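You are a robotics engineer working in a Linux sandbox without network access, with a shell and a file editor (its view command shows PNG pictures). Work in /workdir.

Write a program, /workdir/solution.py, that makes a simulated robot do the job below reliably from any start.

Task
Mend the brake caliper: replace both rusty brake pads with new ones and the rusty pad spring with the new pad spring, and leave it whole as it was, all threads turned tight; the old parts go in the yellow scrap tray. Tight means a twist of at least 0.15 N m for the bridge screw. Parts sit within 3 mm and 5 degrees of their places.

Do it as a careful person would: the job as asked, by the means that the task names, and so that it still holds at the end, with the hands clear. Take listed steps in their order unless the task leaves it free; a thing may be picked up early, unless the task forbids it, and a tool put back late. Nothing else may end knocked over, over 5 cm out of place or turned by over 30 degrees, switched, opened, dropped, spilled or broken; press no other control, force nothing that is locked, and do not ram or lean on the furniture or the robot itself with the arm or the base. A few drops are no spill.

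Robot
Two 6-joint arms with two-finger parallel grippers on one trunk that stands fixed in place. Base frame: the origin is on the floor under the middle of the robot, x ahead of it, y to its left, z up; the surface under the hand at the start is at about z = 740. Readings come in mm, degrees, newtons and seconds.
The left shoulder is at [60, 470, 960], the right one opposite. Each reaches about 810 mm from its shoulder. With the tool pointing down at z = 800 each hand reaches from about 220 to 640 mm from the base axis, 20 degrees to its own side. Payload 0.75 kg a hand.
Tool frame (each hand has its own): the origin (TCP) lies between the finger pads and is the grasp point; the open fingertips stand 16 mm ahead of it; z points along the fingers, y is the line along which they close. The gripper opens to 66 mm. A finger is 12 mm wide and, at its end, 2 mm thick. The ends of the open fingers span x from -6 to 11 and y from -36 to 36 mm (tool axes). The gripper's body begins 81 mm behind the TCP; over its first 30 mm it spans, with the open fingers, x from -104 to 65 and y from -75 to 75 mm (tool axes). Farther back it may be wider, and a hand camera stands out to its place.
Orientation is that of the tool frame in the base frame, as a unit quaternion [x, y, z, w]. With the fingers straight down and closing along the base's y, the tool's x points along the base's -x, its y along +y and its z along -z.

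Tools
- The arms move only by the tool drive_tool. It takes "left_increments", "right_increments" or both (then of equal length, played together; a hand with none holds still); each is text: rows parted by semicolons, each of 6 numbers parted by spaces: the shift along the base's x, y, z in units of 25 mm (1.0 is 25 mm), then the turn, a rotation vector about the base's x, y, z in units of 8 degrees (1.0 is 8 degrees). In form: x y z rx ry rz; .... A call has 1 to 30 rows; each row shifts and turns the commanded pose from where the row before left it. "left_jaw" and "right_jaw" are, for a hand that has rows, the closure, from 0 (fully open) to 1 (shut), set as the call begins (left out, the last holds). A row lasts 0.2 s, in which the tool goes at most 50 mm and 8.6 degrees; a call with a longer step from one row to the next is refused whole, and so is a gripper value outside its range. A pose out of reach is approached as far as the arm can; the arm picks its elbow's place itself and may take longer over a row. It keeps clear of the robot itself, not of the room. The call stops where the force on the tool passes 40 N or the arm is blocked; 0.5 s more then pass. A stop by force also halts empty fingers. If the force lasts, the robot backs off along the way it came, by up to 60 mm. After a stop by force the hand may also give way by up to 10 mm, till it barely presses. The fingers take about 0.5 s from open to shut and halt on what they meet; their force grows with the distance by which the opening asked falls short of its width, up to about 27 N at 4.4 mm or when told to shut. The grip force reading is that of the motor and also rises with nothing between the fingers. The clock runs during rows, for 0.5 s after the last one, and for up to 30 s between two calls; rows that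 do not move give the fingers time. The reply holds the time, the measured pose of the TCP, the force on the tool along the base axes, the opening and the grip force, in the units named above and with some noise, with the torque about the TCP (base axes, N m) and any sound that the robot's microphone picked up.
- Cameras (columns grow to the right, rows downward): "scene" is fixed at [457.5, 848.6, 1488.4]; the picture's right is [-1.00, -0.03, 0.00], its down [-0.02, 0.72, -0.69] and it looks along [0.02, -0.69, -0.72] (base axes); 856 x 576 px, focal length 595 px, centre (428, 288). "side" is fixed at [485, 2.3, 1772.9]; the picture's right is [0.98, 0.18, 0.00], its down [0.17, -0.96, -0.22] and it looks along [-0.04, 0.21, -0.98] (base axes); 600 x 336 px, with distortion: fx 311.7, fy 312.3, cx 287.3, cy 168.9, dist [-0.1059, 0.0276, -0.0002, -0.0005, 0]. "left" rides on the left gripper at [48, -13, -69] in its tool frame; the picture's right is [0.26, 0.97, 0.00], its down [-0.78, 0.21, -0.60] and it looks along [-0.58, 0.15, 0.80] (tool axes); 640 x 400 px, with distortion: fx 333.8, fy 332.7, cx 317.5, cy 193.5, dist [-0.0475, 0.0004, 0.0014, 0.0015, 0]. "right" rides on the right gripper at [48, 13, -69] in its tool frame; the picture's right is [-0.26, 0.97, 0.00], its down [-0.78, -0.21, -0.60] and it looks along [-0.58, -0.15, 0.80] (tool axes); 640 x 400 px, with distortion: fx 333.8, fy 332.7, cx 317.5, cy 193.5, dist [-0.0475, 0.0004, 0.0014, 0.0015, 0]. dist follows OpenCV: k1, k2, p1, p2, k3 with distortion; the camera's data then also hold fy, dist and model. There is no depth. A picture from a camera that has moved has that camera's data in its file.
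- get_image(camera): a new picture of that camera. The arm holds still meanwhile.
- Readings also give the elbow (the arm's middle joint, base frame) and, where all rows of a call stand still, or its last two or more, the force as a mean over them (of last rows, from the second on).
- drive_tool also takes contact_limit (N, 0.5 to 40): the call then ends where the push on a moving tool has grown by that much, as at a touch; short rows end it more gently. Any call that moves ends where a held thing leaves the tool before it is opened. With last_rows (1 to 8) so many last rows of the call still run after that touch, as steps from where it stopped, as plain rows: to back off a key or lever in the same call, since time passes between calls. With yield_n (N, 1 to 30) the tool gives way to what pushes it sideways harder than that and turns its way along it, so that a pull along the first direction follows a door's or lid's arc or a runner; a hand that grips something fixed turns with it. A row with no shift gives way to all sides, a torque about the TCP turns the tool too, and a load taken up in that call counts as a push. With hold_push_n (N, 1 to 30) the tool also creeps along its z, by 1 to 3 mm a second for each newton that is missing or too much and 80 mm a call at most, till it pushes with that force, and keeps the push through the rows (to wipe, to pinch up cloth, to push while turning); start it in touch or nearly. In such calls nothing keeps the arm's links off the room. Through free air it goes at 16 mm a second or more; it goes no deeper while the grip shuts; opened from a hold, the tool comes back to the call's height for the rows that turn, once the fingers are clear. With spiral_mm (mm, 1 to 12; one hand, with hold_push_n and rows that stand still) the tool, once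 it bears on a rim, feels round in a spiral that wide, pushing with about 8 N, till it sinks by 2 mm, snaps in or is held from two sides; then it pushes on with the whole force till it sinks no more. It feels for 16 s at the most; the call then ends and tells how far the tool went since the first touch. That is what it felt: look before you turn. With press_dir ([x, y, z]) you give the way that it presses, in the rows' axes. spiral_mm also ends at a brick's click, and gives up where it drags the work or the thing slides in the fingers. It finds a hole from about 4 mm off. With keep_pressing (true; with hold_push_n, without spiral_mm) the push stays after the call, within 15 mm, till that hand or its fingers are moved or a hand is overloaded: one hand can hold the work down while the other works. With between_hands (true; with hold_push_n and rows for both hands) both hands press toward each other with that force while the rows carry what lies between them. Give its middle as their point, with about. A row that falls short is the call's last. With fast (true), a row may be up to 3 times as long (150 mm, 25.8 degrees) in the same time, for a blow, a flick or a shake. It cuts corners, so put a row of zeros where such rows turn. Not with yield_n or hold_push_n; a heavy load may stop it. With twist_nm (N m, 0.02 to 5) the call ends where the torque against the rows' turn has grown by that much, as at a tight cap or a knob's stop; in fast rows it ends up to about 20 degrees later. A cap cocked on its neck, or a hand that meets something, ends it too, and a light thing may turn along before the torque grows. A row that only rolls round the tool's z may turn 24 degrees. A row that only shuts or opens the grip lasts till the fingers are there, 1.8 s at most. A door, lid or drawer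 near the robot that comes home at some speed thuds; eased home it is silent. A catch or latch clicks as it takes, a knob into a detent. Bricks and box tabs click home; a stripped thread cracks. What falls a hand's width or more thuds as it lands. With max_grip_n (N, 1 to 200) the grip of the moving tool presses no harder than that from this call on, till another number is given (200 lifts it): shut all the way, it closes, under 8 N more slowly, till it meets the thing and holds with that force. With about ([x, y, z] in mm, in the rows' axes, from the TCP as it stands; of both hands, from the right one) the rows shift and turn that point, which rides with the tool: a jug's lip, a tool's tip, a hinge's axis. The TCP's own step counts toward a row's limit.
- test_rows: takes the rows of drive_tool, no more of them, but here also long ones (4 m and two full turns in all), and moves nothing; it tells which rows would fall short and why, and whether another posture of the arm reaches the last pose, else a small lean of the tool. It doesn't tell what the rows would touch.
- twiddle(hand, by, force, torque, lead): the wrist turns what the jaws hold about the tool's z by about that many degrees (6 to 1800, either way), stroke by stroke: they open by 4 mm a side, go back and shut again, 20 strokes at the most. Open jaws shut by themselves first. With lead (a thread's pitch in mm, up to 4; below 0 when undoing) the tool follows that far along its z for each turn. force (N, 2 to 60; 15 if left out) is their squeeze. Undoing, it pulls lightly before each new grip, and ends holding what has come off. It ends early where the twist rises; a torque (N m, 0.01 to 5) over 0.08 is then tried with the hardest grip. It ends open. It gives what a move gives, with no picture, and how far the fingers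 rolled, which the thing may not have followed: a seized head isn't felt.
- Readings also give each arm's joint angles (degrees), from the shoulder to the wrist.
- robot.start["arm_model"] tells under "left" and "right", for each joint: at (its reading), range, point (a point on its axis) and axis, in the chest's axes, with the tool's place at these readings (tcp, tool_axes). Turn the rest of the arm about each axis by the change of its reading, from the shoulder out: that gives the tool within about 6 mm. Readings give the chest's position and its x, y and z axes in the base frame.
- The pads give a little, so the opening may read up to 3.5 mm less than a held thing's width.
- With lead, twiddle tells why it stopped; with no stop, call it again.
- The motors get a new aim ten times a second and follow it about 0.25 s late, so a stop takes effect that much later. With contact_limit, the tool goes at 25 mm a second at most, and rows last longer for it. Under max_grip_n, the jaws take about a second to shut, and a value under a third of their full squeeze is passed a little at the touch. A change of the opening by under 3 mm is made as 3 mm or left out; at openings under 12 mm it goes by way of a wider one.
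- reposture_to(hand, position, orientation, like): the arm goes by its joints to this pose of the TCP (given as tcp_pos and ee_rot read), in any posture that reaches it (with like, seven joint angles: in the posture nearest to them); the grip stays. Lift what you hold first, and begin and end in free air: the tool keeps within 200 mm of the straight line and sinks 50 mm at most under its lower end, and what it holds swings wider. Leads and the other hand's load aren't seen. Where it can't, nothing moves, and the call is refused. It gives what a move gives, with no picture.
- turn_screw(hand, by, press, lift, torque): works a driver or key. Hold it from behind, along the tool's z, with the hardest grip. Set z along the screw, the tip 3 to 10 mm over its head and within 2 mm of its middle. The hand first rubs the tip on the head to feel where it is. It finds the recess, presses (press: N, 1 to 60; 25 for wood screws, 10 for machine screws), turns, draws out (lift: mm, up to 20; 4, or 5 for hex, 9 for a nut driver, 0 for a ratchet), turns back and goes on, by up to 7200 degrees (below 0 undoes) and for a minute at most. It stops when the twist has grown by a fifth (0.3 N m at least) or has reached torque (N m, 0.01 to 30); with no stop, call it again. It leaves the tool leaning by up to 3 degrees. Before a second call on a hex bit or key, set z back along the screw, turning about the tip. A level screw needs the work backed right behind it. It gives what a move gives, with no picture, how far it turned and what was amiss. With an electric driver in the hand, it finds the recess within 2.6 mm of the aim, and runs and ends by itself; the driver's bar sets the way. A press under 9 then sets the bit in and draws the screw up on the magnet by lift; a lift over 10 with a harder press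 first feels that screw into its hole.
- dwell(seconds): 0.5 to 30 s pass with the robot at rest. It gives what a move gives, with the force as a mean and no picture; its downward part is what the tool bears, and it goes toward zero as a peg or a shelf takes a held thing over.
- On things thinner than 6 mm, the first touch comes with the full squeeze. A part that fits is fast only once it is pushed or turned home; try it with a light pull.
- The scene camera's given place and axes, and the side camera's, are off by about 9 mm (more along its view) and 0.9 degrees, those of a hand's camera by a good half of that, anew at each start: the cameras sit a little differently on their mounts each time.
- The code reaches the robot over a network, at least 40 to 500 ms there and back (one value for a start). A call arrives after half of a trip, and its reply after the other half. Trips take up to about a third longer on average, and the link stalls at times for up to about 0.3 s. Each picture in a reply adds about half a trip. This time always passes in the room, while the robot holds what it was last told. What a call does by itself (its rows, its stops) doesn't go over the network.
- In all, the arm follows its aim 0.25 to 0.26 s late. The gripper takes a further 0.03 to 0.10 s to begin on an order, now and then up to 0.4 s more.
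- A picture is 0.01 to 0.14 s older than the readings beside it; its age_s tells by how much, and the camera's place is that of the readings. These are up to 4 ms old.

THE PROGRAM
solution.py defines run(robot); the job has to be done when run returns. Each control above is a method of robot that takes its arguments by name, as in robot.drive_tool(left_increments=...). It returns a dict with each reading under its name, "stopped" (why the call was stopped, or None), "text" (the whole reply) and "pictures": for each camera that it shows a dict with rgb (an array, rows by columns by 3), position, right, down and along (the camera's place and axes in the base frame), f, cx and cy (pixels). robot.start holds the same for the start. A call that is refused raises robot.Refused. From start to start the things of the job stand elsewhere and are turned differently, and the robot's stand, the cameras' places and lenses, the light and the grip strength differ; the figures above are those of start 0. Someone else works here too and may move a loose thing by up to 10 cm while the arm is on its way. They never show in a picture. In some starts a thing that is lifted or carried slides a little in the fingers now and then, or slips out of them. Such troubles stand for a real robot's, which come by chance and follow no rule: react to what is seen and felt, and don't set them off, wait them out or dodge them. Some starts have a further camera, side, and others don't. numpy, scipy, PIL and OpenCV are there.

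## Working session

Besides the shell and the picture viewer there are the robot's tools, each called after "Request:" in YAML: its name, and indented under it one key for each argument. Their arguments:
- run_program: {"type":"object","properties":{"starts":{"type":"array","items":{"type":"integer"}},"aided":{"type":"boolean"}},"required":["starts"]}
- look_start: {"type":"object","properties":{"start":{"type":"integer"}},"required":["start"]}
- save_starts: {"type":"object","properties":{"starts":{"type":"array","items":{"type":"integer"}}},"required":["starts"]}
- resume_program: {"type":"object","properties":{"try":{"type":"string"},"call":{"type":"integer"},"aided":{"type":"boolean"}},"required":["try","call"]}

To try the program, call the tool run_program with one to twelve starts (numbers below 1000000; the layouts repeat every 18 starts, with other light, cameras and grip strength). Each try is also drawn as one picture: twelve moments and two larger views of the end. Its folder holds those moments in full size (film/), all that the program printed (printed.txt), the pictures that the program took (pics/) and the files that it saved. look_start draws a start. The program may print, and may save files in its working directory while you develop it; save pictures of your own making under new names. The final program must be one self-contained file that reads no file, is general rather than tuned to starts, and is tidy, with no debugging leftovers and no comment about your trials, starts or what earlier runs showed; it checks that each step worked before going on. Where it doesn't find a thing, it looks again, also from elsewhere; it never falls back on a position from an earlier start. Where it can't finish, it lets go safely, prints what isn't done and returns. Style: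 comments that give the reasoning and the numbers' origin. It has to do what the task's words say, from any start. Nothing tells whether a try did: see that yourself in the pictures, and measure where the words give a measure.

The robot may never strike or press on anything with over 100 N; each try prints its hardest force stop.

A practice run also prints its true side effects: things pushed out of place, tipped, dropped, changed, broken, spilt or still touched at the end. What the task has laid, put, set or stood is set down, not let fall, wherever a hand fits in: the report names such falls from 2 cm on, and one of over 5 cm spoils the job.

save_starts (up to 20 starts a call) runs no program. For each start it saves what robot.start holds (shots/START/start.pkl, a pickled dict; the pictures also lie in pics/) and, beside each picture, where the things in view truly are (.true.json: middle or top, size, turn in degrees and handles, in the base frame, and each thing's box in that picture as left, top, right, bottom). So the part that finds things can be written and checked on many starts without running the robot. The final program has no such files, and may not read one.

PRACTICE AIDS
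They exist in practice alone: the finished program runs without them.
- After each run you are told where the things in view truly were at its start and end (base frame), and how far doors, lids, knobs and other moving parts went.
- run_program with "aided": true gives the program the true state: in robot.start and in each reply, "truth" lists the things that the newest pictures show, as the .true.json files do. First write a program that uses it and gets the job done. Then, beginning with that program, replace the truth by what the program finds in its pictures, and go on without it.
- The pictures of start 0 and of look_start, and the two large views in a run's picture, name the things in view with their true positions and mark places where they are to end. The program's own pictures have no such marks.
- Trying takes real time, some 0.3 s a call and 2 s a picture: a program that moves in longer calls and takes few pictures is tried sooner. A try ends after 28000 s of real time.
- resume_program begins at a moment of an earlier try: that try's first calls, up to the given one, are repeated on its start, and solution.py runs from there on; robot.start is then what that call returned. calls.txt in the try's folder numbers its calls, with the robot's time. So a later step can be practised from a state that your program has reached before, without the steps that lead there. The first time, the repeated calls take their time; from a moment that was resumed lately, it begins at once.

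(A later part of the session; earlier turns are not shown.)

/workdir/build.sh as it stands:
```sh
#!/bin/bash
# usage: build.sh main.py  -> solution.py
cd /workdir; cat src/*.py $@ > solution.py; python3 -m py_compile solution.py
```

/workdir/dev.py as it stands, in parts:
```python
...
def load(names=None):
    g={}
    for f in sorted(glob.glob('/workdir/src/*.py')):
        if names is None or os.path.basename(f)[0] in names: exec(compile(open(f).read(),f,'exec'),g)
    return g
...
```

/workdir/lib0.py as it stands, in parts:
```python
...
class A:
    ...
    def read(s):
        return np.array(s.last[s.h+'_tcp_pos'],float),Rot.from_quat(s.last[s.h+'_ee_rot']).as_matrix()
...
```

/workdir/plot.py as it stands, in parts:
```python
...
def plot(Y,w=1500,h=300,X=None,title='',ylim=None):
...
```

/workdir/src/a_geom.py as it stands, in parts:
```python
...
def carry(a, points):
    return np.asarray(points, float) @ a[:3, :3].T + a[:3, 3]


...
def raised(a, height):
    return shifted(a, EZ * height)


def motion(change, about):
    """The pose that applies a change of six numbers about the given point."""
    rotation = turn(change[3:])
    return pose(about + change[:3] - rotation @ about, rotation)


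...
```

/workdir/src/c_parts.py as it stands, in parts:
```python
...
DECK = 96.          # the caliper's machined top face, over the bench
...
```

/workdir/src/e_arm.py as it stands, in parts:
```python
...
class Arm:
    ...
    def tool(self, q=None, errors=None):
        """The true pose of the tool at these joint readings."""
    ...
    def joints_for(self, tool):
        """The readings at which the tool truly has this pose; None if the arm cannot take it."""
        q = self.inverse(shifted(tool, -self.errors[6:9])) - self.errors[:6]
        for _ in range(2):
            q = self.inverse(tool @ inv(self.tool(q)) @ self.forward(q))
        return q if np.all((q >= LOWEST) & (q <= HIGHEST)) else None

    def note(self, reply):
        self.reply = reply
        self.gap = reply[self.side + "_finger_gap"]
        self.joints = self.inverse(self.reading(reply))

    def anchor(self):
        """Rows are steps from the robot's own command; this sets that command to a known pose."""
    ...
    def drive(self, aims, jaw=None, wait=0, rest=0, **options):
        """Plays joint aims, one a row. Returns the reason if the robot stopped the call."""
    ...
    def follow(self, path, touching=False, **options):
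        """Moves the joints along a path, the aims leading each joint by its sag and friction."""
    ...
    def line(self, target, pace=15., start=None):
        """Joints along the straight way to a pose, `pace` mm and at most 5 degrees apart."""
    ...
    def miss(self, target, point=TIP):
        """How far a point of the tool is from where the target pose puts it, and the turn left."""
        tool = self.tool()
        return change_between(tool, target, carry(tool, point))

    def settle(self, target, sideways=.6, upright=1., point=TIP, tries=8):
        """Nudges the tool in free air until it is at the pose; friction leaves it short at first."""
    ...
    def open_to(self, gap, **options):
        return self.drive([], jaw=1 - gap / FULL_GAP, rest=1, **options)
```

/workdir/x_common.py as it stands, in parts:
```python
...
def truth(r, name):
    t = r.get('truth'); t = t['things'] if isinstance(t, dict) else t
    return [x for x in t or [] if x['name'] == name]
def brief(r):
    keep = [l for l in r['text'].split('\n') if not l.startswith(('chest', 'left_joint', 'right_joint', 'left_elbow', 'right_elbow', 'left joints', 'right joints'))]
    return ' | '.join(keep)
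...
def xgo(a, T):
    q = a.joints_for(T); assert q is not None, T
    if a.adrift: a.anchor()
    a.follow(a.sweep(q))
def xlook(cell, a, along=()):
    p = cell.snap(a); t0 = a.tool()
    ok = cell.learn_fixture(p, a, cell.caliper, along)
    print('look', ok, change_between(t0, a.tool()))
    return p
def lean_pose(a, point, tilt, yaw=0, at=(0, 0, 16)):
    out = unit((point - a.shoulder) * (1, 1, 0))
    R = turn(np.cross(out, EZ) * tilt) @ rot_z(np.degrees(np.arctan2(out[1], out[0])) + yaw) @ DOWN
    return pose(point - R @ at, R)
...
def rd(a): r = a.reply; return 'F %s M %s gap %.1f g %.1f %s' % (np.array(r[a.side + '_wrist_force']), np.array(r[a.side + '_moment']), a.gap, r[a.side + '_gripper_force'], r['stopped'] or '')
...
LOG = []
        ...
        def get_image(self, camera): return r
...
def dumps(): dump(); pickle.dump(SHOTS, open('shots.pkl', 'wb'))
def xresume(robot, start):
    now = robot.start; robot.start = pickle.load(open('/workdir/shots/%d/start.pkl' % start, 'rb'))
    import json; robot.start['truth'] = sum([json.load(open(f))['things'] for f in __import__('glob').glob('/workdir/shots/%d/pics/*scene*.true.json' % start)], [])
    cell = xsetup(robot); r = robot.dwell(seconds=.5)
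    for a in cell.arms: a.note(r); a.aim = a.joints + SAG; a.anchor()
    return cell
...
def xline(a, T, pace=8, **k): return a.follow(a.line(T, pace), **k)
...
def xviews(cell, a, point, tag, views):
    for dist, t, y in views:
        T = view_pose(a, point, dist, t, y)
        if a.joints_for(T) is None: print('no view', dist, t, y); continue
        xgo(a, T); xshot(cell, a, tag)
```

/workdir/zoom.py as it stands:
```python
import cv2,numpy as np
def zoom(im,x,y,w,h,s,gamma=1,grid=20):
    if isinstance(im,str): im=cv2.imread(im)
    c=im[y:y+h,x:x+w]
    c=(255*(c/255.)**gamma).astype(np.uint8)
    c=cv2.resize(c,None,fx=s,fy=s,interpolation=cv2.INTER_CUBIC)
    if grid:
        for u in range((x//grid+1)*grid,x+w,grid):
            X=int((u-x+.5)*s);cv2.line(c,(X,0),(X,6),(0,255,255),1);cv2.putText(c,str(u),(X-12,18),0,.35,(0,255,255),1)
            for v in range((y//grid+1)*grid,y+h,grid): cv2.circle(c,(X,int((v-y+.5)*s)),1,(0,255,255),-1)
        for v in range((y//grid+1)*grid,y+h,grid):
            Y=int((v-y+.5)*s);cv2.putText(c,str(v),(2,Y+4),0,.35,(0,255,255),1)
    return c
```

```bash
cd /workdir; cat x_common.py; cat x5.py
```

```text
import pickle
np.set_printoptions(precision=2, suppress=True, linewidth=200)
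def truth(r, name):
    t = r.get('truth'); t = t['things'] if isinstance(t, dict) else t
    return [x for x in t or [] if x['name'] == name]
def brief(r):
    keep = [l for l in r['text'].split('\n') if not l.startswith(('chest', 'left_joint', 'right_joint', 'left_elbow', 'right_elbow', 'left joints', 'right joints'))]
    return ' | '.join(keep)
def xsetup(robot):
    cell = Cell(robot); s = robot.start
    b = truth(s, 'pad bridge')[0]['centre']
    cell.put(cell.caliper, b[0], b[1], 0); cell.put(cell.rack, b[0] + 50, b[1] - 260, 0); cell.put(cell.key, b[0] - 155, b[1] - 314, 0)
    C = cell.caliper.place
    def part(n, sh, pl, on):
        t = Thing(n, sh, on.place @ pl); t.rests_on = on; cell.parts.append(t); return t
    cell.bridge = part('bridge', bridge_shape(), pose((0, 0, DECK)), cell.caliper)
    cell.screws = [part('screw', screw_shape(), pose((0, y, DECK + 16)), cell.caliper) for y in (56, -56)]
    cell.old = [part('old pad', pad_shape(RUST, RUST), pose((k * PAD_SEAT, 0, PAD_HEIGHT), rot_z(90 + 90 * k)), cell.caliper) for k in (-1, 1)]
    cell.oldspring = part('old spring', spring_shape(RUST), pose((0, 0, 90)), cell.caliper)
    cell.new = [part('new pad', pad_shape(BLUE, DARK), pose((k * 27, 0, 36)), cell.rack) for k in (-1, 1)]
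    for a in cell.arms:
        print('fingers', cell.learn_fingers(Picture(s['pictures'][a.side]), a), a.errors[11:17])
    return cell
def xgo(a, T):
    q = a.joints_for(T); assert q is not None, T
    if a.adrift: a.anchor()
    a.follow(a.sweep(q))
def xlook(cell, a, along=()):
    p = cell.snap(a); t0 = a.tool()
    ok = cell.learn_fixture(p, a, cell.caliper, along)
    print('look', ok, change_between(t0, a.tool()))
    return p
def lean_pose(a, point, tilt, yaw=0, at=(0, 0, 16)):
    out = unit((point - a.shoulder) * (1, 1, 0))
    R = turn(np.cross(out, EZ) * tilt) @ rot_z(np.degrees(np.arctan2(out[1], out[0])) + yaw) @ DOWN
    return pose(point - R @ at, R)
def ttruth(robot, side='left'):
    return robot.get_image(camera=side)
def tt(r, name): return [(np.round(x['centre'], 1).tolist(), round(x['yaw'], 1), x.get('tilt')) for x in truth(r, name)]
def rd(a): r = a.reply; return 'F %s M %s gap %.1f g %.1f %s' % (np.array(r[a.side + '_wrist_force']), np.array(r[a.side + '_moment']), a.gap, r[a.side + '_gripper_force'], r['stopped'] or '')
def stroke_pose(a, point, tilt, yaw):
    base = lean_pose(a, point, tilt, 0, (2, 0, 16))
    return motion(np.r_[0, 0, 0, 0, 0, yaw], point) @ base
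def stroke_plan(a, point, bend=27):
    best = None
    for tilt in (0, 15, 20, 25):
        ok = lambda yaw: (q := a.joints_for(stroke_pose(a, point, tilt, yaw))) is not None and q[2] > bend and abs(q[5]) < 161
        if not ok(0): continue
        lo = hi = 0
        while hi < 175 and ok(hi + 5): hi += 5
        while lo > -175 and ok(lo - 5): lo -= 5
        if best is None or hi - lo - tilt > best[2] - best[1] - best[0]: best = tilt, lo, hi
    return best
def arc(a, point, angle, rise=0, step=7.5):
    n = int(abs(angle) / step) + 1; T = a.tool()
    return [a.joints_for(motion(np.r_[0, 0, rise, 0, 0, angle] * (k + 1) / n, point) @ T) for k in range(n)]
def xspin(cell, a, y, sense, turns, z0, press=0, log=True):
    robot = cell.robot; C = cell.caliper.place; z = z0; AT = (2, 0, 16)
    P = lambda: carry(cell.caliper.place, (0, y, DECK + 16 + z + 2.8 + tilt * .08))
    tilt = 0; tilt, lo, hi = stroke_plan(a, P()); print('plan', tilt, lo, hi)
    T = stroke_pose(a, P(), tilt, 0)
    xgo(a, T @ pose((0, 0, -30))); a.open_to(24); xlook(cell, a, [cell.bridge])
    first, last = (lo, hi)[::sense]; done = 0
    a.follow(a.sweep(a.joints_for(stroke_pose(a, P(), tilt, first) @ pose((0, 0, -14)))))
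    a.follow(a.line(stroke_pose(a, P(), tilt, first), 5))
    while done < turns * 360:
        T = stroke_pose(a, P(), tilt, first); m0 = a.miss(T, AT)[:3]; t0 = a.reply['time']
        ok = a.settle(T, 1.5, 1.3, AT, 4); t1 = a.reply['time'] - t0
        path = [a.joints_for(raised(stroke_pose(a, P(), tilt, w), -press * (z > 6))) for w in np.linspace(first, last, int((hi - lo) / 7.5) + 2)[1:]]
        st = a.follow(path, jaw=1, wait=4, rest=2, touching=True); s = rd(a); m1 = a.miss(stroke_pose(a, P(), tilt, last), AT)[:3]
        mz = np.array(a.reply[a.side + '_moment']) @ a.tool()[:3, 2]; lag = (a.aim - a.joints)[5]
        done += hi - lo
        a.follow([a.joints_for(stroke_pose(a, P(), tilt, w)) for w in np.linspace(last, first, int((hi - lo) / 7.5) + 2)[1:]], jaw=1 - 24 / 66, wait=4)
        r = robot.get_image(camera=a.side); t = [x for x in truth(r, 'bridge screw') if abs(x['centre'][1] - C[1, 3] - y) < 20]
        if t: z = t[0]['centre'][2] - 843.4
        print(done, m0.round(1), int(ok), '%.0f' % t1, m1.round(1), 'mz %.2f lag %.1f gap' % (mz, lag), s.split('gap')[1][:70], t and (t[0]['centre'], t[0]['yaw'], t[0].get('tilt')))
        if abs(mz) > .18 and z < 1:
            turns = min(turns, (done + 1 + (hi - lo)) / 360)
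    a.follow(a.line(a.tool() @ pose((0, 0, -40))))
def xsurvey(cell, a, al):
    for d, t, y in (((-20, 0, 200), 25, 30), ((-20, 0, 160), 25, -30), ((0, 0, 150), 20, 0)):
        xgo(a, lean_pose(a, carry(cell.caliper.place, d), t, y)); xlook(cell, a, al)
LOG = []
_drive = Arm.drive
def _logged(self, aims, *a, **k):
    r = _drive(self, aims, *a, **k); p = self.reply
    LOG.append(dict(side=self.side, t=p['time'], n=len(aims), aim=self.aim.copy(), q=self.joints.copy(), sag=self.sag.copy(), F=p[self.side + '_wrist_force'], M=p[self.side + '_moment'], gap=self.gap, stop=r, text=p['text'], tool=self.tool()))
    return r
Arm.drive = _logged
def dump(): pickle.dump(LOG, open('log.pkl', 'wb'))

SHOTS = []
def xshot(cell, a, tag):
    r = cell.robot.get_image(camera=a.side); p = Picture(r['pictures'][a.side])
    class R:
        def get_image(self, camera): return r
    rb, cell.robot = cell.robot, R(); cell.snap(a); cell.robot = rb
    ok = cell.learn_fixture(p, a, cell.caliper)
    SHOTS.append(dict(tag=tag, data=r['pictures'][a.side], cam=a.camera(), tool=a.tool(), gap=a.gap, cal=cell.caliper.place, truth=r.get('truth'), ok=ok))
    return r
def dumps(): dump(); pickle.dump(SHOTS, open('shots.pkl', 'wb'))
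def xresume(robot, start):
    now = robot.start; robot.start = pickle.load(open('/workdir/shots/%d/start.pkl' % start, 'rb'))
    import json; robot.start['truth'] = sum([json.load(open(f))['things'] for f in __import__('glob').glob('/workdir/shots/%d/pics/*scene*.true.json' % start)], [])
    cell = xsetup(robot); r = robot.dwell(seconds=.5)
    for a in cell.arms: a.note(r); a.aim = a.joints + SAG; a.anchor()
    return cell
def pinch(point, across, lean, at=TIP):
    y = unit(np.array(across, float)); z = turn(y * lean) @ -EZ; R = np.array([np.cross(y, z), y, z]).T
    return pose(point - R @ at, R)
def xline(a, T, pace=8, **k): return a.follow(a.line(T, pace), **k)
def T_(r, name): return [(x['centre'], x['yaw'], x.get('tilt')) for x in truth(r, name)]
def view_pose(a, point, dist, tilt, yaw, px=(0.05, -.22)):
    R = lean_pose(a, point, tilt, yaw)[:3, :3]; cam = pose(rotation=R) @ motion(a.errors[11:17], TIP) @ a.mount
    return pose(point - carry(cam, dist * unit(np.r_[px, 1])), R)
def xviews(cell, a, point, tag, views):
    for dist, t, y in views:
        T = view_pose(a, point, dist, t, y)
        if a.joints_for(T) is None: print('no view', dist, t, y); continue
        xgo(a, T); xshot(cell, a, tag)
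def run(robot):
  try:
    cell = xresume(robot, 4); a, b = cell.arms
    for s in cell.screws + [cell.bridge]: s.place = None
    C = lambda *p: carry(cell.caliper.place, p)
    V = ((150, 5, 45), (150, 5, -45), (150, 12, 100), (150, 12, -100))
    xviews(cell, a, C(0, 0, DECK), 'open', V)
    B = pose((337, 234, BENCH), rot_z(1)); cell.bridge.rests_on = None
    G = lambda z: pinch(carry(B, (0, 0, z)), B[:3, 0], -14, (3, 0, 16))
    for z in (90, 45):
        xgo(a, G(z)); p = cell.snap(a); f = fit(p, a.camera(), [(cell.bridge.shape, B)], cell.scenery(a), spread((4, 4, 1), (.3, .3, 3)), B[:3, 3], search=1); B = f.step @ B; print(f.count, f.share, B[:3, 3], yaw_of(B))
    a.open_to(34); xline(a, G(20)); a.settle(G(20)); xline(a, G(11), 3); a.settle(G(11), 1); a.drive([], jaw=1, rest=4)
    H = inv(a.tool()) @ B; xline(a, G(146), 10); p = cell.snap(a)
    f = fit(p, a.camera(), [(cell.bridge.shape, a.tool() @ H)], cell.scenery(a), spread(1.5, 1.5), carry(a.tool(), TIP)); H2 = inv(a.tool()) @ f.step @ a.tool() @ H; print('held', f.count, f.share, change_between(a.tool() @ H, a.tool() @ H2)); H = H2
    P = lambda z, dx=0, dy=0: cell.caliper.place @ pose((dx, dy, DECK + z)) @ inv(H); low = H[:3, 3]
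    xline(a, P(40), 15); xlook(cell, a)
    for dx, dy in ((0, 0), (1.5, 0), (0, 1.5), (-1.5, 0), (0, -1.5), (3, 0), (0, 3), (0, 0)):
        xline(a, P(22, dx, dy), 4); ok = a.settle(P(16, dx, dy), .7, 1.5, low, 5); m = a.miss(P(16), low)
        xline(a, P(-4, dx, dy), 2.5, touching=True)
        r = xshot(cell, a, 'bridge on')
        print(dx, dy, ok, -m[:3].round(1), -a.miss(P(0), low).round(1), T_(r, 'pad bridge'), T_(r, 'bridge screw'))
    a.open_to(32); xline(a, P(40)); cell.bridge.place = cell.caliper.place @ pose((0, 0, DECK)); cell.bridge.rests_on = cell.caliper
    xviews(cell, a, C(0, 0, DECK + 20), 'loose', V[:2])
    xspin(cell, a, 56, -1, 9.5, 7.8, 6)
    xspin(cell, a, -56, -1, 1.5, 7.8, 6)
  finally: dumps()
```

View /workdir/start0/pics/000_scene.png

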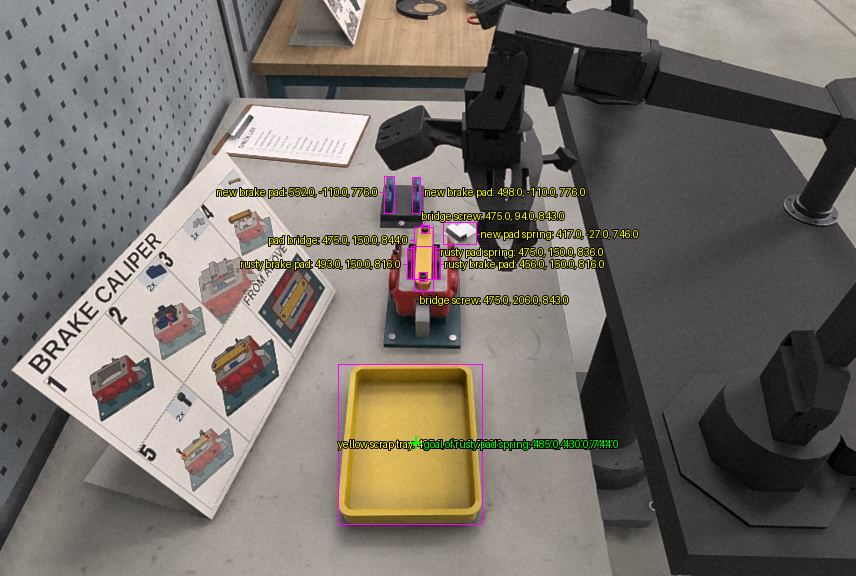

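```bash
cd /workdir; cat dev.py lg.py shv.py mont.py; ls runs; ls runs/017_start4; tail -50 runs/017_start4/printed.txt; python3 -c "
import json
d=json.load(open('shots/4/pics/'+[f for f in __import__('os').listdir('shots/4/pics') if 'scene' in f and 'true' in f][0]))
for t in d['things']: print(t)
"
```

```text
import glob,pickle,json,os,sys,time
import numpy as np
np.set_printoptions(precision=2,suppress=True,linewidth=200)
def load(names=None):
    g={}
    for f in sorted(glob.glob('/workdir/src/*.py')):
        if names is None or os.path.basename(f)[0] in names: exec(compile(open(f).read(),f,'exec'),g)
    return g
globals().update({k:v for k,v in load().items() if not k.startswith('__')})
from mont import mont
from zoom import zoom
def overlay(pic,cam,things,others=(),s=2,crop=None,gamma=.8,edges=None):
    im=(255*(pic.rgb[...,::-1]/255.)**gamma).astype(np.uint8)
    im=cv2.resize(im,None,fx=s,fy=s,interpolation=cv2.INTER_CUBIC)
    l=Outline(pic,cam,things,others,most=1000)
    if len(l.points):
        o,w=(edges or Outline.edges)(l,4); ok=((abs(o)<1.2)&(w>.2)).any(1)
        for p,k in zip(l.pixels,ok): cv2.circle(im,tuple(np.int32(((p+.5)*s-.5)*16)),14,(0,255,0) if k else (255,0,255),-1,cv2.LINE_AA,4)
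    if crop: x,y,w,h=[int(c*s) for c in crop]; im=im[y:y+h,x:x+w]
    return im
def tool_of(r,h): return pose(r[h+'_tcp_pos'],Rotation.from_quat(r[h+'_ee_rot']).as_matrix())
from dev import *
f=sys.argv[1] if len(sys.argv)>1 and sys.argv[1]!='-' else sorted(glob.glob('runs/*/log.pkl'))[-1]
L=pickle.load(open(f,'rb'))
s=slice(*map(int,sys.argv[2:4])) if len(sys.argv)>2 else slice(None)
for i,l in list(enumerate(L))[s]: print(i,l['side'][0],'%.0f'%l['t'],l['n'],l['q'].round(0).astype(int),(l['aim']-l['q']).round(1),np.round(l['F']).astype(int),'%.1f'%l['gap'],(l['stop'] or '')[:60])
from dev import *
S=pickle.load(open(sys.argv[1],'rb'))
if len(sys.argv)==2: print([(i,s['tag'],int(s['ok'])) for i,s in enumerate(S)])
else:
    I=list(map(int,sys.argv[4:]));cv2.imwrite('v/a.png',mont([S[i]['data']['rgb'][...,::-1].copy() for i in I],int(sys.argv[2]),int(sys.argv[3]),['%d %s'%(i,S[i]['tag']) for i in I]))
import sys,cv2,numpy as np
def mont(ims,cols,w,labels=None):
    out=[]
    for i,im in enumerate(ims):
        if isinstance(im,str): im=cv2.imread(im)
        s=w/im.shape[1]; im=cv2.resize(im,(w,int(round(im.shape[0]*s))),interpolation=cv2.INTER_AREA if s<1 else cv2.INTER_CUBIC)
        if labels: cv2.putText(im,str(labels[i]),(4,16),0,0.55,(0,255,255),2)
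        out.append(im)
    h=max(o.shape[0] for o in out)
    out=[np.pad(o,((0,h-o.shape[0]),(0,0),(0,0))) for o in out]
    while len(out)%cols: out.append(np.zeros_like(out[0]))
    return np.vstack([np.hstack(out[i:i+cols]) for i in range(0,len(out),cols)])
if __name__=='__main__':
    o=sys.argv[1];cols=int(sys.argv[2]);w=int(sys.argv[3]);fs=sys.argv[4:]
    cv2.imwrite(o,mont(fs,cols,w,[f.split('/')[-1][:-4] if not f.startswith('shots') else f.split('/')[1] for f in fs]))
002_start4
003_start0
004_start0
005_start4
006_start0
006_start4
007_start11
007_start5
008_start5
009_start4
010_start4
011_start4
012_start4
013_start4
014_start4
015_start4
016_start4
017_start4
calls.txt
film
film.png
log.pkl
pics
printed.txt
shots.pkl
solution.py
fingers True [-3.79  0.64 -7.21 -0.47 -0.37 -0.13]
fingers True [ 6.69  4.84 -4.46 -0.15 -0.25  0.1 ]
54 0.8852459016393442 [341.98 228.49 740.2 ] 0.3663492187275645
66 0.88 [342.38 228.1  740.3 ] 0.37200321898348043
held 64 0.8533333333333334 [ 1.19  0.52  0.89 -0.16 -0.09 -0.08]
look True [ 0.35  0.01  0.67 -0.12 -0.07 -0.25]
0 0 False [ 0.3  0.7 -0.8] [ 0.1 -2.1 -0.  -0.5 -0.1 -0.2] [([475.0, 50.0, 845.0], -90.0, 1)] [([476.0, 105.0, 856.0], -34.0, 16), ([475.0, -8.0, 855.0], 146.0, 19)]
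1.5 0 True [ 1.  -0.2 -1.3] [ 3.6 -0.5  3.1 -0.6 -0.3  0. ] [([478.0, 52.0, 848.0], -90.0, 1)] [([476.0, 108.0, 856.0], -33.0, 4), ([478.0, -4.0, 851.0], 170.0, 14)]
0 1.5 False [ 0.8  1.1 -0.2] [ 3.3 -0.   3.1 -0.8 -0.1 -0.1] [([478.0, 52.0, 848.0], -90.0, 1)] [([476.0, 108.0, 856.0], -33.0, 3), ([477.0, -5.0, 856.0], 178.0, 15)]
-1.5 0 False [-1.7 -0.4 -0.9] [ 0.2 -2.1  0.1 -0.8 -0.2  0.4] [([475.0, 50.0, 845.0], -90.0, 1)] [([476.0, 105.0, 856.0], -32.0, 13), ([476.0, -7.0, 856.0], 178.0, 11)]
0 -1.5 False [-0.7 -2.8  1.4] [ 0.6 -2.1 -1.  -0.2 -0.   0. ] [([475.0, 50.0, 844.0], -90.0, 1)] [([475.0, 106.0, 851.0], -33.0, 0), ([475.0, -6.0, 851.0], -179.0, 0)]
3 0 True [ 2.6  0.1 -0.1] [ 4.5 -1.5  3.1 -0.4 -0.2 -0.1] [([479.0, 51.0, 848.0], -91.0, 1)] [([478.0, 107.0, 856.0], -33.0, 2), ([477.0, -6.0, 856.0], 179.0, 16)]
0 3 False [ 0.3  3.4 -0.8] [ 2.3  1.6  3.1 -0.6 -0.1 -0.1] [([477.0, 54.0, 848.0], -91.0, 1)] [([479.0, 110.0, 857.0], -34.0, 15), ([477.0, 0.0, 857.0], 180.0, 10)]
0 0 True [ 0.3 -0.3  0.7] [ 0.4 -2.2  1.1 -0.9 -0.7  0.2] [([475.0, 50.0, 846.0], -90.0, 1)] [([473.0, 105.0, 856.0], -37.0, 18), ([474.0, -7.0, 856.0], 176.0, 17)]
plan 0 -165 155
look True [ 0.27  0.08 -0.44 -0.04 -0.15 -0.38]
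320 [ 0.1  2.6 -6.2] 0 5 [-17.3  -2.2  10.3] mz -0.10 lag 0.2 gap  0.0 g 0.1  ([475.0, 106.0, 851.0], -52.0, 0)
640 [-2.8 -4.9 10.2] 1 4 [0.2 0.3 0.8] mz -0.02 lag 0.4 gap  10.6 g 33.6  ([475.0, 106.0, 850.0], 3.0, 0)
960 [-1.7 -0.9  1.5] 1 2 [ 1.3 -0.4  1.5] mz 0.00 lag 0.4 gap  11.9 g 33.1  ([475.0, 106.0, 849.0], 50.0, 0)
1280 [-0.8 -1.4  0.8] 0 6 [ 0.6 -0.2  0.9] mz -0.05 lag 0.2 gap  12.0 g 33.0  ([475.0, 106.0, 848.0], 90.0, 0)
1600 [-0.8  0.1 -3.1] 1 2 [-0.1  0.1  0.9] mz -0.03 lag 0.4 gap  10.6 g 32.9  ([475.0, 106.0, 847.0], 126.0, 0)
1920 [-1.4 -0.4 -1.2] 1 0 [-0.1  0.4 -0.3] mz -0.03 lag 0.6 gap  10.5 g 33.2  ([475.0, 106.0, 846.0], -175.0, 0)
2240 [ 0.6 -0.2 -0.1] 1 0 [ 1.6 -0.4  0.6] mz 0.01 lag 0.5 gap  10.6 g 33.0  ([475.0, 106.0, 844.0], -116.0, 0)
2560 [ 0.2 -1.5 -1.3] 0 5 [ 0.9 -0.2  0.1] mz -0.15 lag 0.9 gap  10.5 g 32.8  ([475.0, 106.0, 843.0], -54.0, 0)
2880 [-0.6 -0.9 -0. ] 1 0 [ 0.5  0.1 -1.1] mz -0.01 lag 0.5 gap  11.6 g 33.2  ([475.0, 106.0, 843.0], -71.0, 0)
3200 [-0.1  0.2 -0. ] 1 0 [ -1.8 -11.2  -5.5] mz 0.02 lag -0.1 gap  0.0 g 25.9  ([475.0, 106.0, 843.0], -71.0, 0)
3520 [-0.6  2.4 -0.2] 0 5 [0.3 0.1 1.8] mz -0.10 lag 0.5 gap  11.9 g 33.4  ([475.0, 106.0, 843.0], -72.0, 0)
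plan 25 -45 45
look True [-0.87  0.12 -0.45 -0.07 -0.01  0.16]
90 [-1.6  3.2 -6.1] 1 2 [ 0.1  0.3 -0.7] mz -0.01 lag 0.3 gap  10.3 g 32.7  ([475.0, -6.0, 851.0], 58.0, 0)
180 [0.8 0.3 1.6] 1 2 [ 0.3  0.6 -0.2] mz 0.00 lag 0.3 gap  11.9 g 32.9  ([475.0, -6.0, 850.0], -32.0, 0)
270 [ 0.7  0.9 -2.8] 1 4 [0.2 1.6 0.4] mz -0.03 lag 0.2 gap  10.5 g 33.0  ([475.0, -6.0, 850.0], -123.0, 0)
360 [1.5 0.  1.2] 1 0 [0.1 0.  1.8] mz 0.02 lag 0.3 gap  11.9 g 32.7  ([475.0, -6.0, 850.0], 147.0, 0)
450 [-1.3  0.9 -1.2] 1 2 [0.3 1.7 0.9] mz 0.02 lag 0.6 gap  10.5 g 32.6  ([475.0, -6.0, 849.0], 56.0, 0)
540 [ 0.5  0.  -0.1] 1 0 [0.4 0.  0.3] mz 0.03 lag 0.1 gap  11.9 g 33.2  ([475.0, -6.0, 849.0], -34.0, 0)
{'name': 'new brake pad', 'centre': [498.0, -210.0, 776.0], 'size': [82.0, 14.0, 64.0], 'yaw': -90.0, 'tilt': 0, 'foot_top_z': [744.0, 808.0], 'box': [464, 197, 489, 232]}
{'name': 'new brake pad', 'centre': [552.0, -210.0, 776.0], 'size': [82.0, 14.0, 64.0], 'yaw': -90.0, 'tilt': 0, 'foot_top_z': [744.0, 808.0], 'box': [439, 190, 464, 224]}
{'name': 'new pad spring', 'centre': [430.0, -100.0, 746.0], 'size': [80.0, 38.0, 13.0], 'yaw': 155.0, 'tilt': 0, 'foot_top_z': [740.0, 753.0], 'box': [462, 254, 504, 282]}
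{'name': 'pad bridge', 'centre': [475.0, 50.0, 844.0], 'size': [138.0, 26.0, 16.0], 'yaw': -90.0, 'tilt': 0, 'foot_top_z': [836.0, 852.0], 'box': [392, 231, 443, 281]}
{'name': 'bridge screw', 'centre': [475.0, 106.0, 843.0], 'size': [13.0, 13.0, 33.0], 'yaw': -90.0, 'tilt': 0, 'foot_top_z': [827.0, 860.0], 'box': [396, 262, 404, 271]}
{'name': 'bridge screw', 'centre': [475.0, -6.0, 843.0], 'size': [13.0, 13.0, 33.0], 'yaw': -90.0, 'tilt': 0, 'foot_top_z': [827.0, 860.0], 'box': [431, 228, 439, 237]}
{'name': 'rusty brake pad', 'centre': [456.0, 50.0, 816.0], 'size': [82.0, 14.0, 64.0], 'yaw': -90.0, 'tilt': 0, 'foot_top_z': [784.0, 848.0], 'box': [417, 254, 441, 277]}
{'name': 'rusty brake pad', 'centre': [494.0, 50.0, 816.0], 'size': [82.0, 14.0, 64.0], 'yaw': 90.0, 'tilt': 0, 'foot_top_z': [784.0, 848.0], 'box': [400, 246, 411, 260]}
{'name': 'rusty pad spring', 'centre': [475.0, 50.0, 836.0], 'size': [80.0, 38.0, 13.0], 'yaw': -90.0, 'tilt': 0, 'foot_top_z': [830.0, 843.0], 'box': [408, 250, 440, 276]}
{'name': 'scrap', 'top': [485.0, 330.0, 744.0], 'size': [212.0, 162.0], 'yaw': -88.0}
{'name': 'green t-handle hex key', 'centre': [320.0, -264.0, 800.0], 'size': [76.0, 18.0, 112.0], 'yaw': -180.0, 'tilt': 0, 'foot_top_z': [744.0, 856.0]}
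{'name': 'yellow scrap tray', 'centre': [485.0, 330.0, 760.0], 'size': [220.0, 170.0, 40.0], 'yaw': -88.0, 'tilt': 0, 'foot_top_z': [740.0, 780.0], 'box': [219, 326, 403, 476]}
```

```bash
cd /workdir; tail -3 runs/017_start4/calls.txt | cut -c1-200; cat > x6.py <<'EOF'
def run(robot):
  try:
    cell = xresume(robot, 4); a, b = cell.arms
    for s in cell.old + [cell.oldspring]: s.place = None
    cell.screws[1].place = None
    C = lambda *p: carry(cell.caliper.place, p)
    V = ((150, 5, 45), (150, 5, -45), (150, 12, 100))
    xviews(cell, a, C(0, 0, DECK), 'open', V)
    AT = (3, 0, 16)
    P = C(0, 56, DECK + 16 + 2.5)
    G = lambda w, z=0: raised(motion(np.r_[0, 0, 0, 0, 0, w], P) @ lean_pose(a, P, 0, 0, AT), z)
    xgo(a, G(60, 25)); a.open_to(24); xlook(cell, a, [cell.bridge])
    xline(a, G(60, 10)); a.settle(G(60, 10)); xline(a, G(60), 3)
    def show(tag):
        r = robot.get_image(camera='left'); t = [x for x in truth(r, 'bridge screw') if x['centre'][1] > 80]
        print(tag, 'mz %.2f' % (np.array(a.reply['left_moment']) @ a.tool()[:3, 2]), 'q6 %.1f' % a.joints[5], rd(a), t and t[0]['yaw'])
    for tw in (.1, .15, .2, .25, .3, .4):
        a.settle(G(60), 1, 1, AT, 5); a.drive([], jaw=1, rest=4); show('grip')
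        a.follow([a.joints_for(G(w)) for w in np.linspace(60, 0, 21)[1:]], touching=True, twist_nm=tw); txt = LOG[-1]['text']
        show('tw %.2f' % tw); print('   ', txt.split('\n')[0][:200])
        a.open_to(24); a.follow(a.line(G(60)))
    a.settle(G(60), 1, 1, AT, 5)
    for tq in (.15, .25):
        r = robot.twiddle(hand='left', by=90, force=30, torque=tq, lead=1.25); a.note(r); print(brief(r)); show('twiddle')
  finally: dumps()
EOF
./build.sh x_common.py x6.py
```

```text
528 1348.6 s drive_tool
529 1349.1 s get_image
530 1350.8 s drive_tool
```

Request:
resume_program:
  try: "017_start4"
  call: 530
  aided: true

```text
start 4: the program ran to its end; ended at 1512 s after 73 calls; force stops 1, the hardest at 40 N; side effects: bc bridge is still touched; picture: runs/018_start4/film.png
truly, at the start (base frame, mm): new brake pad middle [498.0, -210.0, 776.0], turned -90.0 degrees; new brake pad middle [552.0, -210.0, 776.0], turned -90.0 degrees; new pad spring middle [430.0, -100.0, 746.0], turned 155.0 degrees; pad bridge middle [475.0, 50.0, 844.0], turned -90.0 degrees; bridge screw middle [475.0, 106.0, 843.0], turned -90.0 degrees; bridge screw middle [475.0, -6.0, 843.0], turned -90.0 degrees; rusty brake pad middle [456.0, 50.0, 816.0], turned -90.0 degrees; rusty brake pad middle [494.0, 50.0, 816.0], turned 90.0 degrees; rusty pad spring middle [475.0, 50.0, 836.0], turned -90.0 degrees; scrap top [485.0, 330.0, 744.0], turned -88.0 degrees; green t-handle hex key middle [320.0, -264.0, 800.0], turned -180.0 degrees; yellow scrap tray middle [485.0, 330.0, 760.0], turned -88.0 degrees
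truly, at the end (base frame, mm): new brake pad middle [498.0, -210.0, 776.0], turned -90.0 degrees; new brake pad middle [552.0, -210.0, 776.0], turned -90.0 degrees; new pad spring middle [430.0, -100.0, 746.0], turned 155.0 degrees; pad bridge middle [475.0, 50.0, 844.0], turned -90.0 degrees; bridge screw middle [475.0, 106.0, 843.0], turned -77.0 degrees; bridge screw middle [475.0, -6.0, 849.0], turned -34.0 degrees; rusty brake pad middle [456.0, 50.0, 816.0], turned -90.0 degrees; rusty pad spring middle [475.0, 51.0, 836.0], turned -90.0 degrees; scrap top [485.0, 330.0, 744.0], turned -88.0 degrees; yellow scrap tray middle [485.0, 330.0, 760.0], turned -88.0 degrees; caliper leaflet middle [756.0, 80.0, 873.0], turned -87.0 degrees; green t-handle hex key middle [320.0, -264.0, 800.0], turned -180.0 degrees
1.4] M [-0.2  -0.15 -0.02] gap 11.5 g 33.4  -72.0
tw 0.15 mz 0.01 q6 -53.0 F [10.6 -8.8 -0.1] M [ 0.11  0.05 -0.01] gap 11.7 g 32.5  -72.0
    time: 1403.0
grip mz 0.03 q6 -65.1 F [-8.3  6.9  1.3] M [-0.24 -0.14 -0.03] gap 11.5 g 32.5  -72.0
tw 0.20 mz -0.11 q6 -6.5 F [-13.4  11.8  -1.7] M [-0.15 -0.27  0.11] gap 11.5 g 33.5  -73.0
    time: 1419.6
grip mz 0.01 q6 -65.1 F [ 17.4 -14.3  -0.8] M [ 0.2   0.29 -0.01] gap 10.7 g 32.9  -73.0
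tw 0.25 mz 0.03 q6 -5.3 F [ 4.7 -4.2  5.4] M [ 0.26  0.17 -0.03] gap 10.7 g 33.1  -74.0
    time: 1439.3
grip mz 0.03 q6 -65.3 F [ 16.7 -14.6   0. ] M [ 0.16  0.26 -0.03] gap 10.7 g 32.8  -73.0
tw 0.30 mz 0.08 q6 -5.2 F [-9.9  9.3  0.7] M [ 0.03 -0.17 -0.08] gap 10.7 g 32.8  -74.0
    time: 1457.1
grip mz 0.03 q6 -65.0 F [ 4.  -3.4 -1.1] M [ 0.08  0.09 -0.03] gap 10.7 g 33.0  -74.0
tw 0.40 mz 0.03 q6 -5.4 F [-2.5  3.6  1.7] M [ 0.15  0.25 -0.03] gap 10.8 g 32.8  -75.0
    time: 1472.9
time: 1495.4 | left_tcp_pos: [476.6, 110.8, 868.5] | left_ee_rot: [0.428, 0.903, 0.012, -0.025] | left_wrist_force: [1.6, -1.2, 1.3] | left_mean force: [2.82, -2.36, 1.03] | left_moment: [0.21, 0.14, -0.03] | left_finger_gap: 18.7 | left_gripper_force: 0.0 | right_tcp_pos: [250.1, -472.0, 1037.6] | right_ee_rot: [0.006, 1.0, 0.009, 0.02] | right_wrist_force: [0.3, 0.2, 0.4] | right_mean force: [0.04, -0.19, 0.17] | right_moment: [-0.01, -0.03, 0.03] | right_finger_gap: 66.0 | right_gripper_force: 0.1 | stops so far: 3, the hardest at 48 N | fingers rolled: 45.0 | strokes: 2 | stopped: the twist at the wrist rose to the torque asked for
twiddle mz 0.03 q6 9.7 F [ 1.6 -1.2  1.3] M [ 0.21  0.14 -0.03] gap 18.7 g 0.0 the twist at the wrist rose to the torque asked for -75.0
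time: 1510.7 | left_tcp_pos: [479.3, 115.1, 868.3] | left_ee_rot: [0.832, 0.554, -0.002, -0.032] | left_wrist_force: [13.0, -10.0, 4.1] | left_mean force: [11.93, -10.1, 4.39] | left_moment: [0.17, 0.17, -0.02] | left_finger_gap: 19.9 | left_gripper_force: 0.2 | right_tcp_pos: [250.1, -472.0, 1037.6] | right_ee_rot: [0.006, 1.0, 0.009, 0.02] | right_wrist_force: [0.0, -0.1, 0.3] | right_mean force: [0.05, 0.24, -0.16] | right_moment: [-0.01, 0.0, -0.01] | right_finger_gap: 66.0 | right_gripper_force: 0.1 | stops so far: 3, the hardest at 48 N | fingers rolled: 37.0 | strokes: 2 | stopped: the twist at the wrist rose to the torque asked for
twiddle mz 0.02 q6 72.1 F [ 13.  -10.    4.1] M [ 0.17  0.17 -0.02] gap 19.9 g 0.2 the twist at the wrist rose to the torque asked for -77.0
```

```bash
cd /workdir; cut -c1-330 runs/018_start4/printed.txt | head -12; python3 - <<'EOF'
import pickle
L=pickle.load(open('runs/018_start4/log.pkl','rb'))
for l in L:
    if l['stop']: print(l['t'],l['stop'],l['M'],l['q'].round(1))
EOF
```

```text
fingers True [-3.79  0.64 -7.21 -0.47 -0.37 -0.13]
fingers True [ 6.69  4.84 -4.46 -0.15 -0.25  0.1 ]
look True [ 0.78 -0.19  0.06 -0.02 -0.29 -0.43]
grip mz 0.02 q6 -65.1 F [ 2.8 -2.4  6.2] M [ 0.18  0.08 -0.02] gap 11.5 g 33.4  -72.0
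tw 0.10 mz -0.05 q6 -63.2 F [ 12.  -10.6   3.3] M [0.27 0.21 0.05] gap 11.5 g 32.9  -72.0
    time: 1393.4
grip mz 0.02 q6 -65.0 F [-10.    8.2   1.4] M [-0.2  -0.15 -0.02] gap 11.5 g 33.4  -72.0
tw 0.15 mz 0.01 q6 -53.0 F [10.6 -8.8 -0.1] M [ 0.11  0.05 -0.01] gap 11.7 g 32.5  -72.0
    time: 1403.0
grip mz 0.03 q6 -65.1 F [-8.3  6.9  1.3] M [-0.24 -0.14 -0.03] gap 11.5 g 32.5  -72.0
tw 0.20 mz -0.11 q6 -6.5 F [-13.4  11.8  -1.7] M [-0.15 -0.27  0.11] gap 11.5 g 33.5  -73.0
    time: 1419.6
1393.4 stopped in row 3 (left hand): the torque grew by the amount asked; the commanded pose is now the measured one [0.27, 0.21, 0.05] [-41.   59.3  39.9   1.1  83.  -63.2]
1403.0 stopped in row 6 (left hand): the torque grew by the amount asked; the commanded pose is now the measured one [0.11, 0.05, -0.01] [-41.1  59.4  39.4   1.3  83.4 -53. ]
```

```bash
cd /workdir; cat > x6.py <<'EOF'
def run(robot):
  try:
    cell = xresume(robot, 4); a, b = cell.arms
    for s in cell.old + [cell.oldspring]: s.place = None
    cell.screws[1].place = None
    C = lambda *p: carry(cell.caliper.place, p)
    V = ((150, 5, 45), (150, 5, -45), (150, 12, 100))
    xviews(cell, a, C(0, 0, DECK), 'open', V)
    AT = (3, 0, 16)
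    P = C(0, 56, DECK + 16 + 2.)
    G = lambda w, z=0: raised(motion(np.r_[0, 0, 0, 0, 0, w], P) @ lean_pose(a, P, 0, 0, AT), z)
    xgo(a, G(60, 25)); a.open_to(24); xlook(cell, a, [cell.bridge])
    xline(a, G(60, 10)); a.settle(G(60, 10)); xline(a, G(60), 3)
    R = []
    def yaw():
        r = robot.get_image(camera='left'); t = [x for x in truth(r, 'bridge screw') if x['centre'][1] > 80]
        return t[0]['yaw'] if t else np.nan
    def go(ws):
        for k, w in enumerate(ws):
            a.follow([a.joints_for(G(w))], touching=True)
            m = [np.array(a.reply['left_moment']) @ a.tool()[:3, 2]]
            for _ in range(2):
                a.drive([], rest=1); m.append(np.array(a.reply['left_moment']) @ a.tool()[:3, 2])
            R.append([w, np.mean(m), (a.aim - a.joints)[5], a.gap, yaw() if k % 4 == 3 else np.nan, *a.miss(G(w), AT)[:3]])
    a.settle(G(60), 1, 1, AT, 5); a.drive([], jaw=1, rest=4)
    go(np.arange(58, -75, -2.5)); go(np.arange(-72, 30, 2.5)); go(np.arange(28, -70, -2.5))
    np.save('R.npy', np.array(R))
    a.open_to(24); xline(a, G(-70, 40))
  finally: dumps()
EOF
./build.sh x_common.py x6.py; cat plot.py
```

```text
import cv2,numpy as np
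COL=[(0,0,220),(0,150,0),(220,0,0),(0,160,200),(200,0,200),(160,160,0),(0,0,0)]
def plot(Y,w=1500,h=300,X=None,title='',ylim=None):
    Y=np.array(Y,float);Y=Y.reshape(len(Y),-1);im=np.full((h,w,3),255,np.uint8);X=np.arange(len(Y)) if X is None else np.array(X,float)
    lo,hi=ylim or (np.nanmin(Y),np.nanmax(Y));hi+=1e-6
    fy=lambda y:h-10-(y-lo)/(hi-lo)*(h-20);fx=lambda x:40+(x-X.min())/(np.ptp(X)+1e-9)*(w-50)
    st=10**np.floor(np.log10((hi-lo)/3));st*=2 if (hi-lo)/st>14 else 1
    for y in np.arange(np.ceil(lo/st)*st,hi,st): cv2.line(im,(40,int(fy(y))),(w,int(fy(y))),(225,)*3);cv2.putText(im,'%.3g'%round(y,6),(0,int(fy(y))+4),0,.35,(0,0,0))
    for k in range(Y.shape[1]):
        P=np.c_[fx(X),fy(Y[:,k])].astype(np.int32);cv2.polylines(im,[P],False,COL[k%7],1,cv2.LINE_AA)
        for p in P: cv2.circle(im,tuple(p),2,COL[k%7],-1)
    cv2.putText(im,title,(50,14),0,.5,(0,0,0));return im
```

Request:
resume_program:
  try: "017_start4"
  call: 530
  aided: true

```text
start 4: the program ran to its end; ended at 1882 s after 465 calls; force stops 0; side effects: none; picture: runs/019_start4/film.png
truly, at the start (base frame, mm): new brake pad middle [498.0, -210.0, 776.0], turned -90.0 degrees; new brake pad middle [552.0, -210.0, 776.0], turned -90.0 degrees; new pad spring middle [430.0, -100.0, 746.0], turned 155.0 degrees; pad bridge middle [475.0, 50.0, 844.0], turned -90.0 degrees; bridge screw middle [475.0, 106.0, 843.0], turned -90.0 degrees; bridge screw middle [475.0, -6.0, 843.0], turned -90.0 degrees; rusty brake pad middle [456.0, 50.0, 816.0], turned -90.0 degrees; rusty brake pad middle [494.0, 50.0, 816.0], turned 90.0 degrees; rusty pad spring middle [475.0, 50.0, 836.0], turned -90.0 degrees; scrap top [485.0, 330.0, 744.0], turned -88.0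 degrees; green t-handle hex key middle [320.0, -264.0, 800.0], turned -180.0 degrees; yellow scrap tray middle [485.0, 330.0, 760.0], turned -88.0 degrees
truly, at the end (base frame, mm): new brake pad middle [498.0, -210.0, 776.0], turned -90.0 degrees; new brake pad middle [552.0, -210.0, 776.0], turned -90.0 degrees; new pad spring middle [430.0, -100.0, 746.0], turned 155.0 degrees; pad bridge middle [475.0, 50.0, 844.0], turned -90.0 degrees; bridge screw middle [475.0, 106.0, 843.0], turned -68.0 degrees; bridge screw middle [475.0, -6.0, 849.0], turned -34.0 degrees; rusty brake pad middle [456.0, 50.0, 816.0], turned -90.0 degrees; rusty brake pad middle [493.0, 50.0, 816.0], turned 90.0 degrees; rusty pad spring middle [475.0, 51.0, 836.0], turned -90.0 degrees; scrap top [485.0, 330.0, 744.0], turned -88.0 degrees; yellow scrap tray middle [485.0, 330.0, 760.0], turned -88.0 degrees; caliper leaflet middle [756.0, 80.0, 873.0], turned -87.0 degrees; green t-handle hex key middle [320.0, -264.0, 800.0], turned -180.0 degrees
fingers True [-3.79  0.64 -7.21 -0.47 -0.37 -0.13]
fingers True [ 6.69  4.84 -4.46 -0.15 -0.25  0.1 ]
look True [ 0.65 -0.07  0.01  0.02 -0.27 -0.29]
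```

```bash
cd /workdir; python3 - <<'EOF'
import numpy as np,cv2
from plot import plot
R=np.load('runs/019_start4/R.npy')
y=R[:,4].copy(); ok=~np.isnan(y); y=np.interp(np.arange(len(y)),np.flatnonzero(ok),y[ok])
cv2.imwrite('v/a.png',np.vstack([plot(np.c_[R[:,1],R[:,2]*-.1],1200,260,title='mz, lag*-.1'),plot(R[:,3],1200,130,title='gap'),plot(np.c_[y,R[:,0]],1200,200,title='yaw, hand'),plot(R[:,5:8],1200,130,title='miss')]))
print(R[ok][:,[0,4]].T)
EOF
```

```text
[[ 50.5  40.5  30.5  20.5  10.5   0.5  -9.5 -19.5 -29.5 -39.5 -49.5 -59.5
  -69.5 -64.5 -54.5 -44.5 -34.5 -24.5 -14.5  -4.5   5.5  15.5  25.5  20.5
   10.5   0.5  -9.5 -19.5 -29.5 -39.5 -49.5 -59.5 -69.5]
 [-72.  -73.  -74.  -74.  -74.  -74.  -74.  -75.  -76.  -76.  -76.  -76.
  -76.  -74.  -73.  -70.  -66.  -62.  -59.  -58.  -55.  -48.  -39.  -43.
  -52.  -58.  -62.  -65.  -66.  -66.  -66.  -67.  -68. ]]
```

View /workdir/v/a.png

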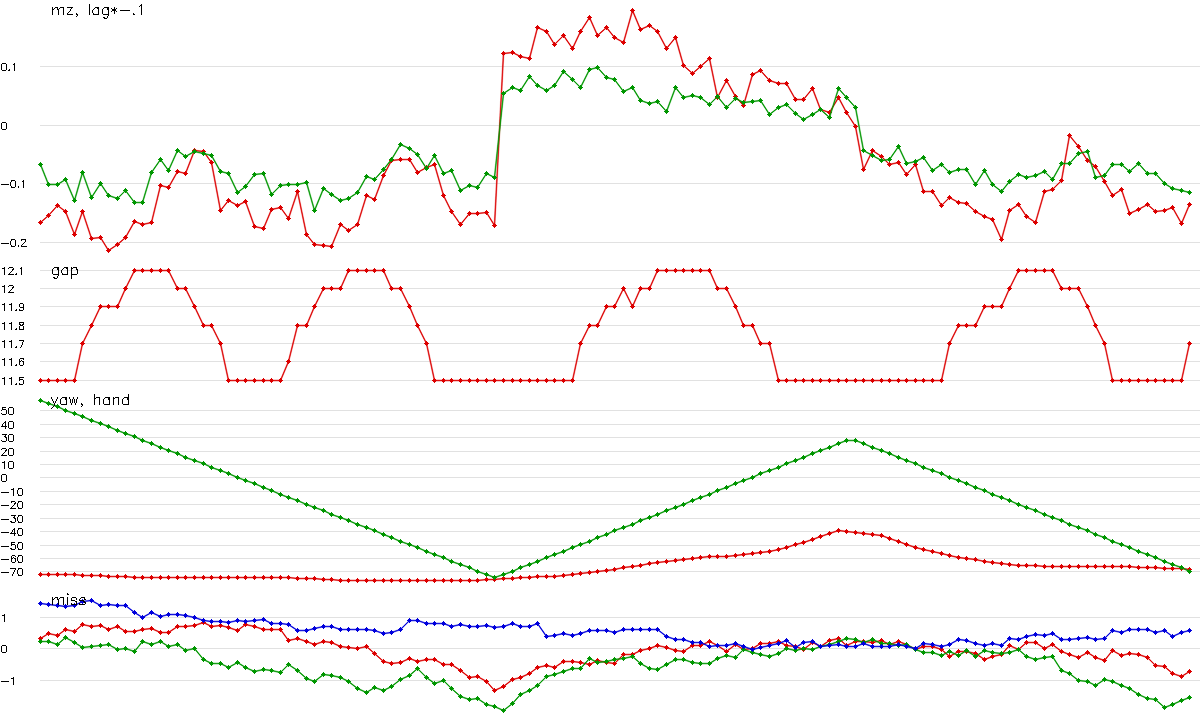

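```bash
cd /workdir; python3 - <<'EOF'
s=open('x6.py').read()
s=s.replace("DECK + 16 + 2.)","DECK + 16 + 5.3)")
s=s.replace("    go(np.arange(58, -75, -2.5)); go(np.arange(-72, 30, 2.5)); go(np.arange(28, -70, -2.5))\n","""    go(np.arange(58, -75, -2.5))
    for step in (2, 7.5, 20, 20):
        a.open_to(24); a.follow([a.joints_for(G(w)) for w in np.linspace(-75, 120, 26)]); a.settle(G(120), 1, .7, AT, 5); a.drive([], jaw=1, rest=4)
        a.follow([a.joints_for(G(w)) for w in np.linspace(120, -75, int(195 / min(step, 7.5)))], touching=True) if step < 10 else (a.note(robot.drive_tool(left_increments=';'.join(['0 0 0 0 0 -2.4375'] * 10))), setattr(a, 'aim', a.aim + [0, 0, 0, 0, 0, 195]), a.anchor())
        print(step, yaw(), a.gap, a.miss(G(-75), AT).round(1))
    a.open_to(24); a.follow([a.joints_for(G(w)) for w in np.linspace(-75, 60, 26)]); a.settle(G(60), 1, .7, AT, 5); a.drive([], jaw=1, rest=4)
    go(np.arange(58, -10, -2.5)); go(np.arange(-8, 100, 2.5))
""").replace("G(-70, 40)","G(100, 40)")
open('x6.py','w').write(s)
EOF
./build.sh x_common.py x6.py
cat > pl6.py <<'EOF'
import numpy as np,cv2,sys
from plot import plot
R=np.load(sys.argv[1]+'/R.npy')
y=R[:,4].copy(); ok=~np.isnan(y); y=np.interp(np.arange(len(y)),np.flatnonzero(ok),y[ok])
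cv2.imwrite('v/a.png',np.vstack([plot(np.c_[R[:,1],R[:,2]*-.16],1000,240,title='mz, lag*-.16'),plot(R[:,3],1000,110,title='gap'),plot(R[:,5:8],1000,110,title='miss')]))
print(R[ok][:,[0,4]].T)
EOF
```

```text
(no output)
```

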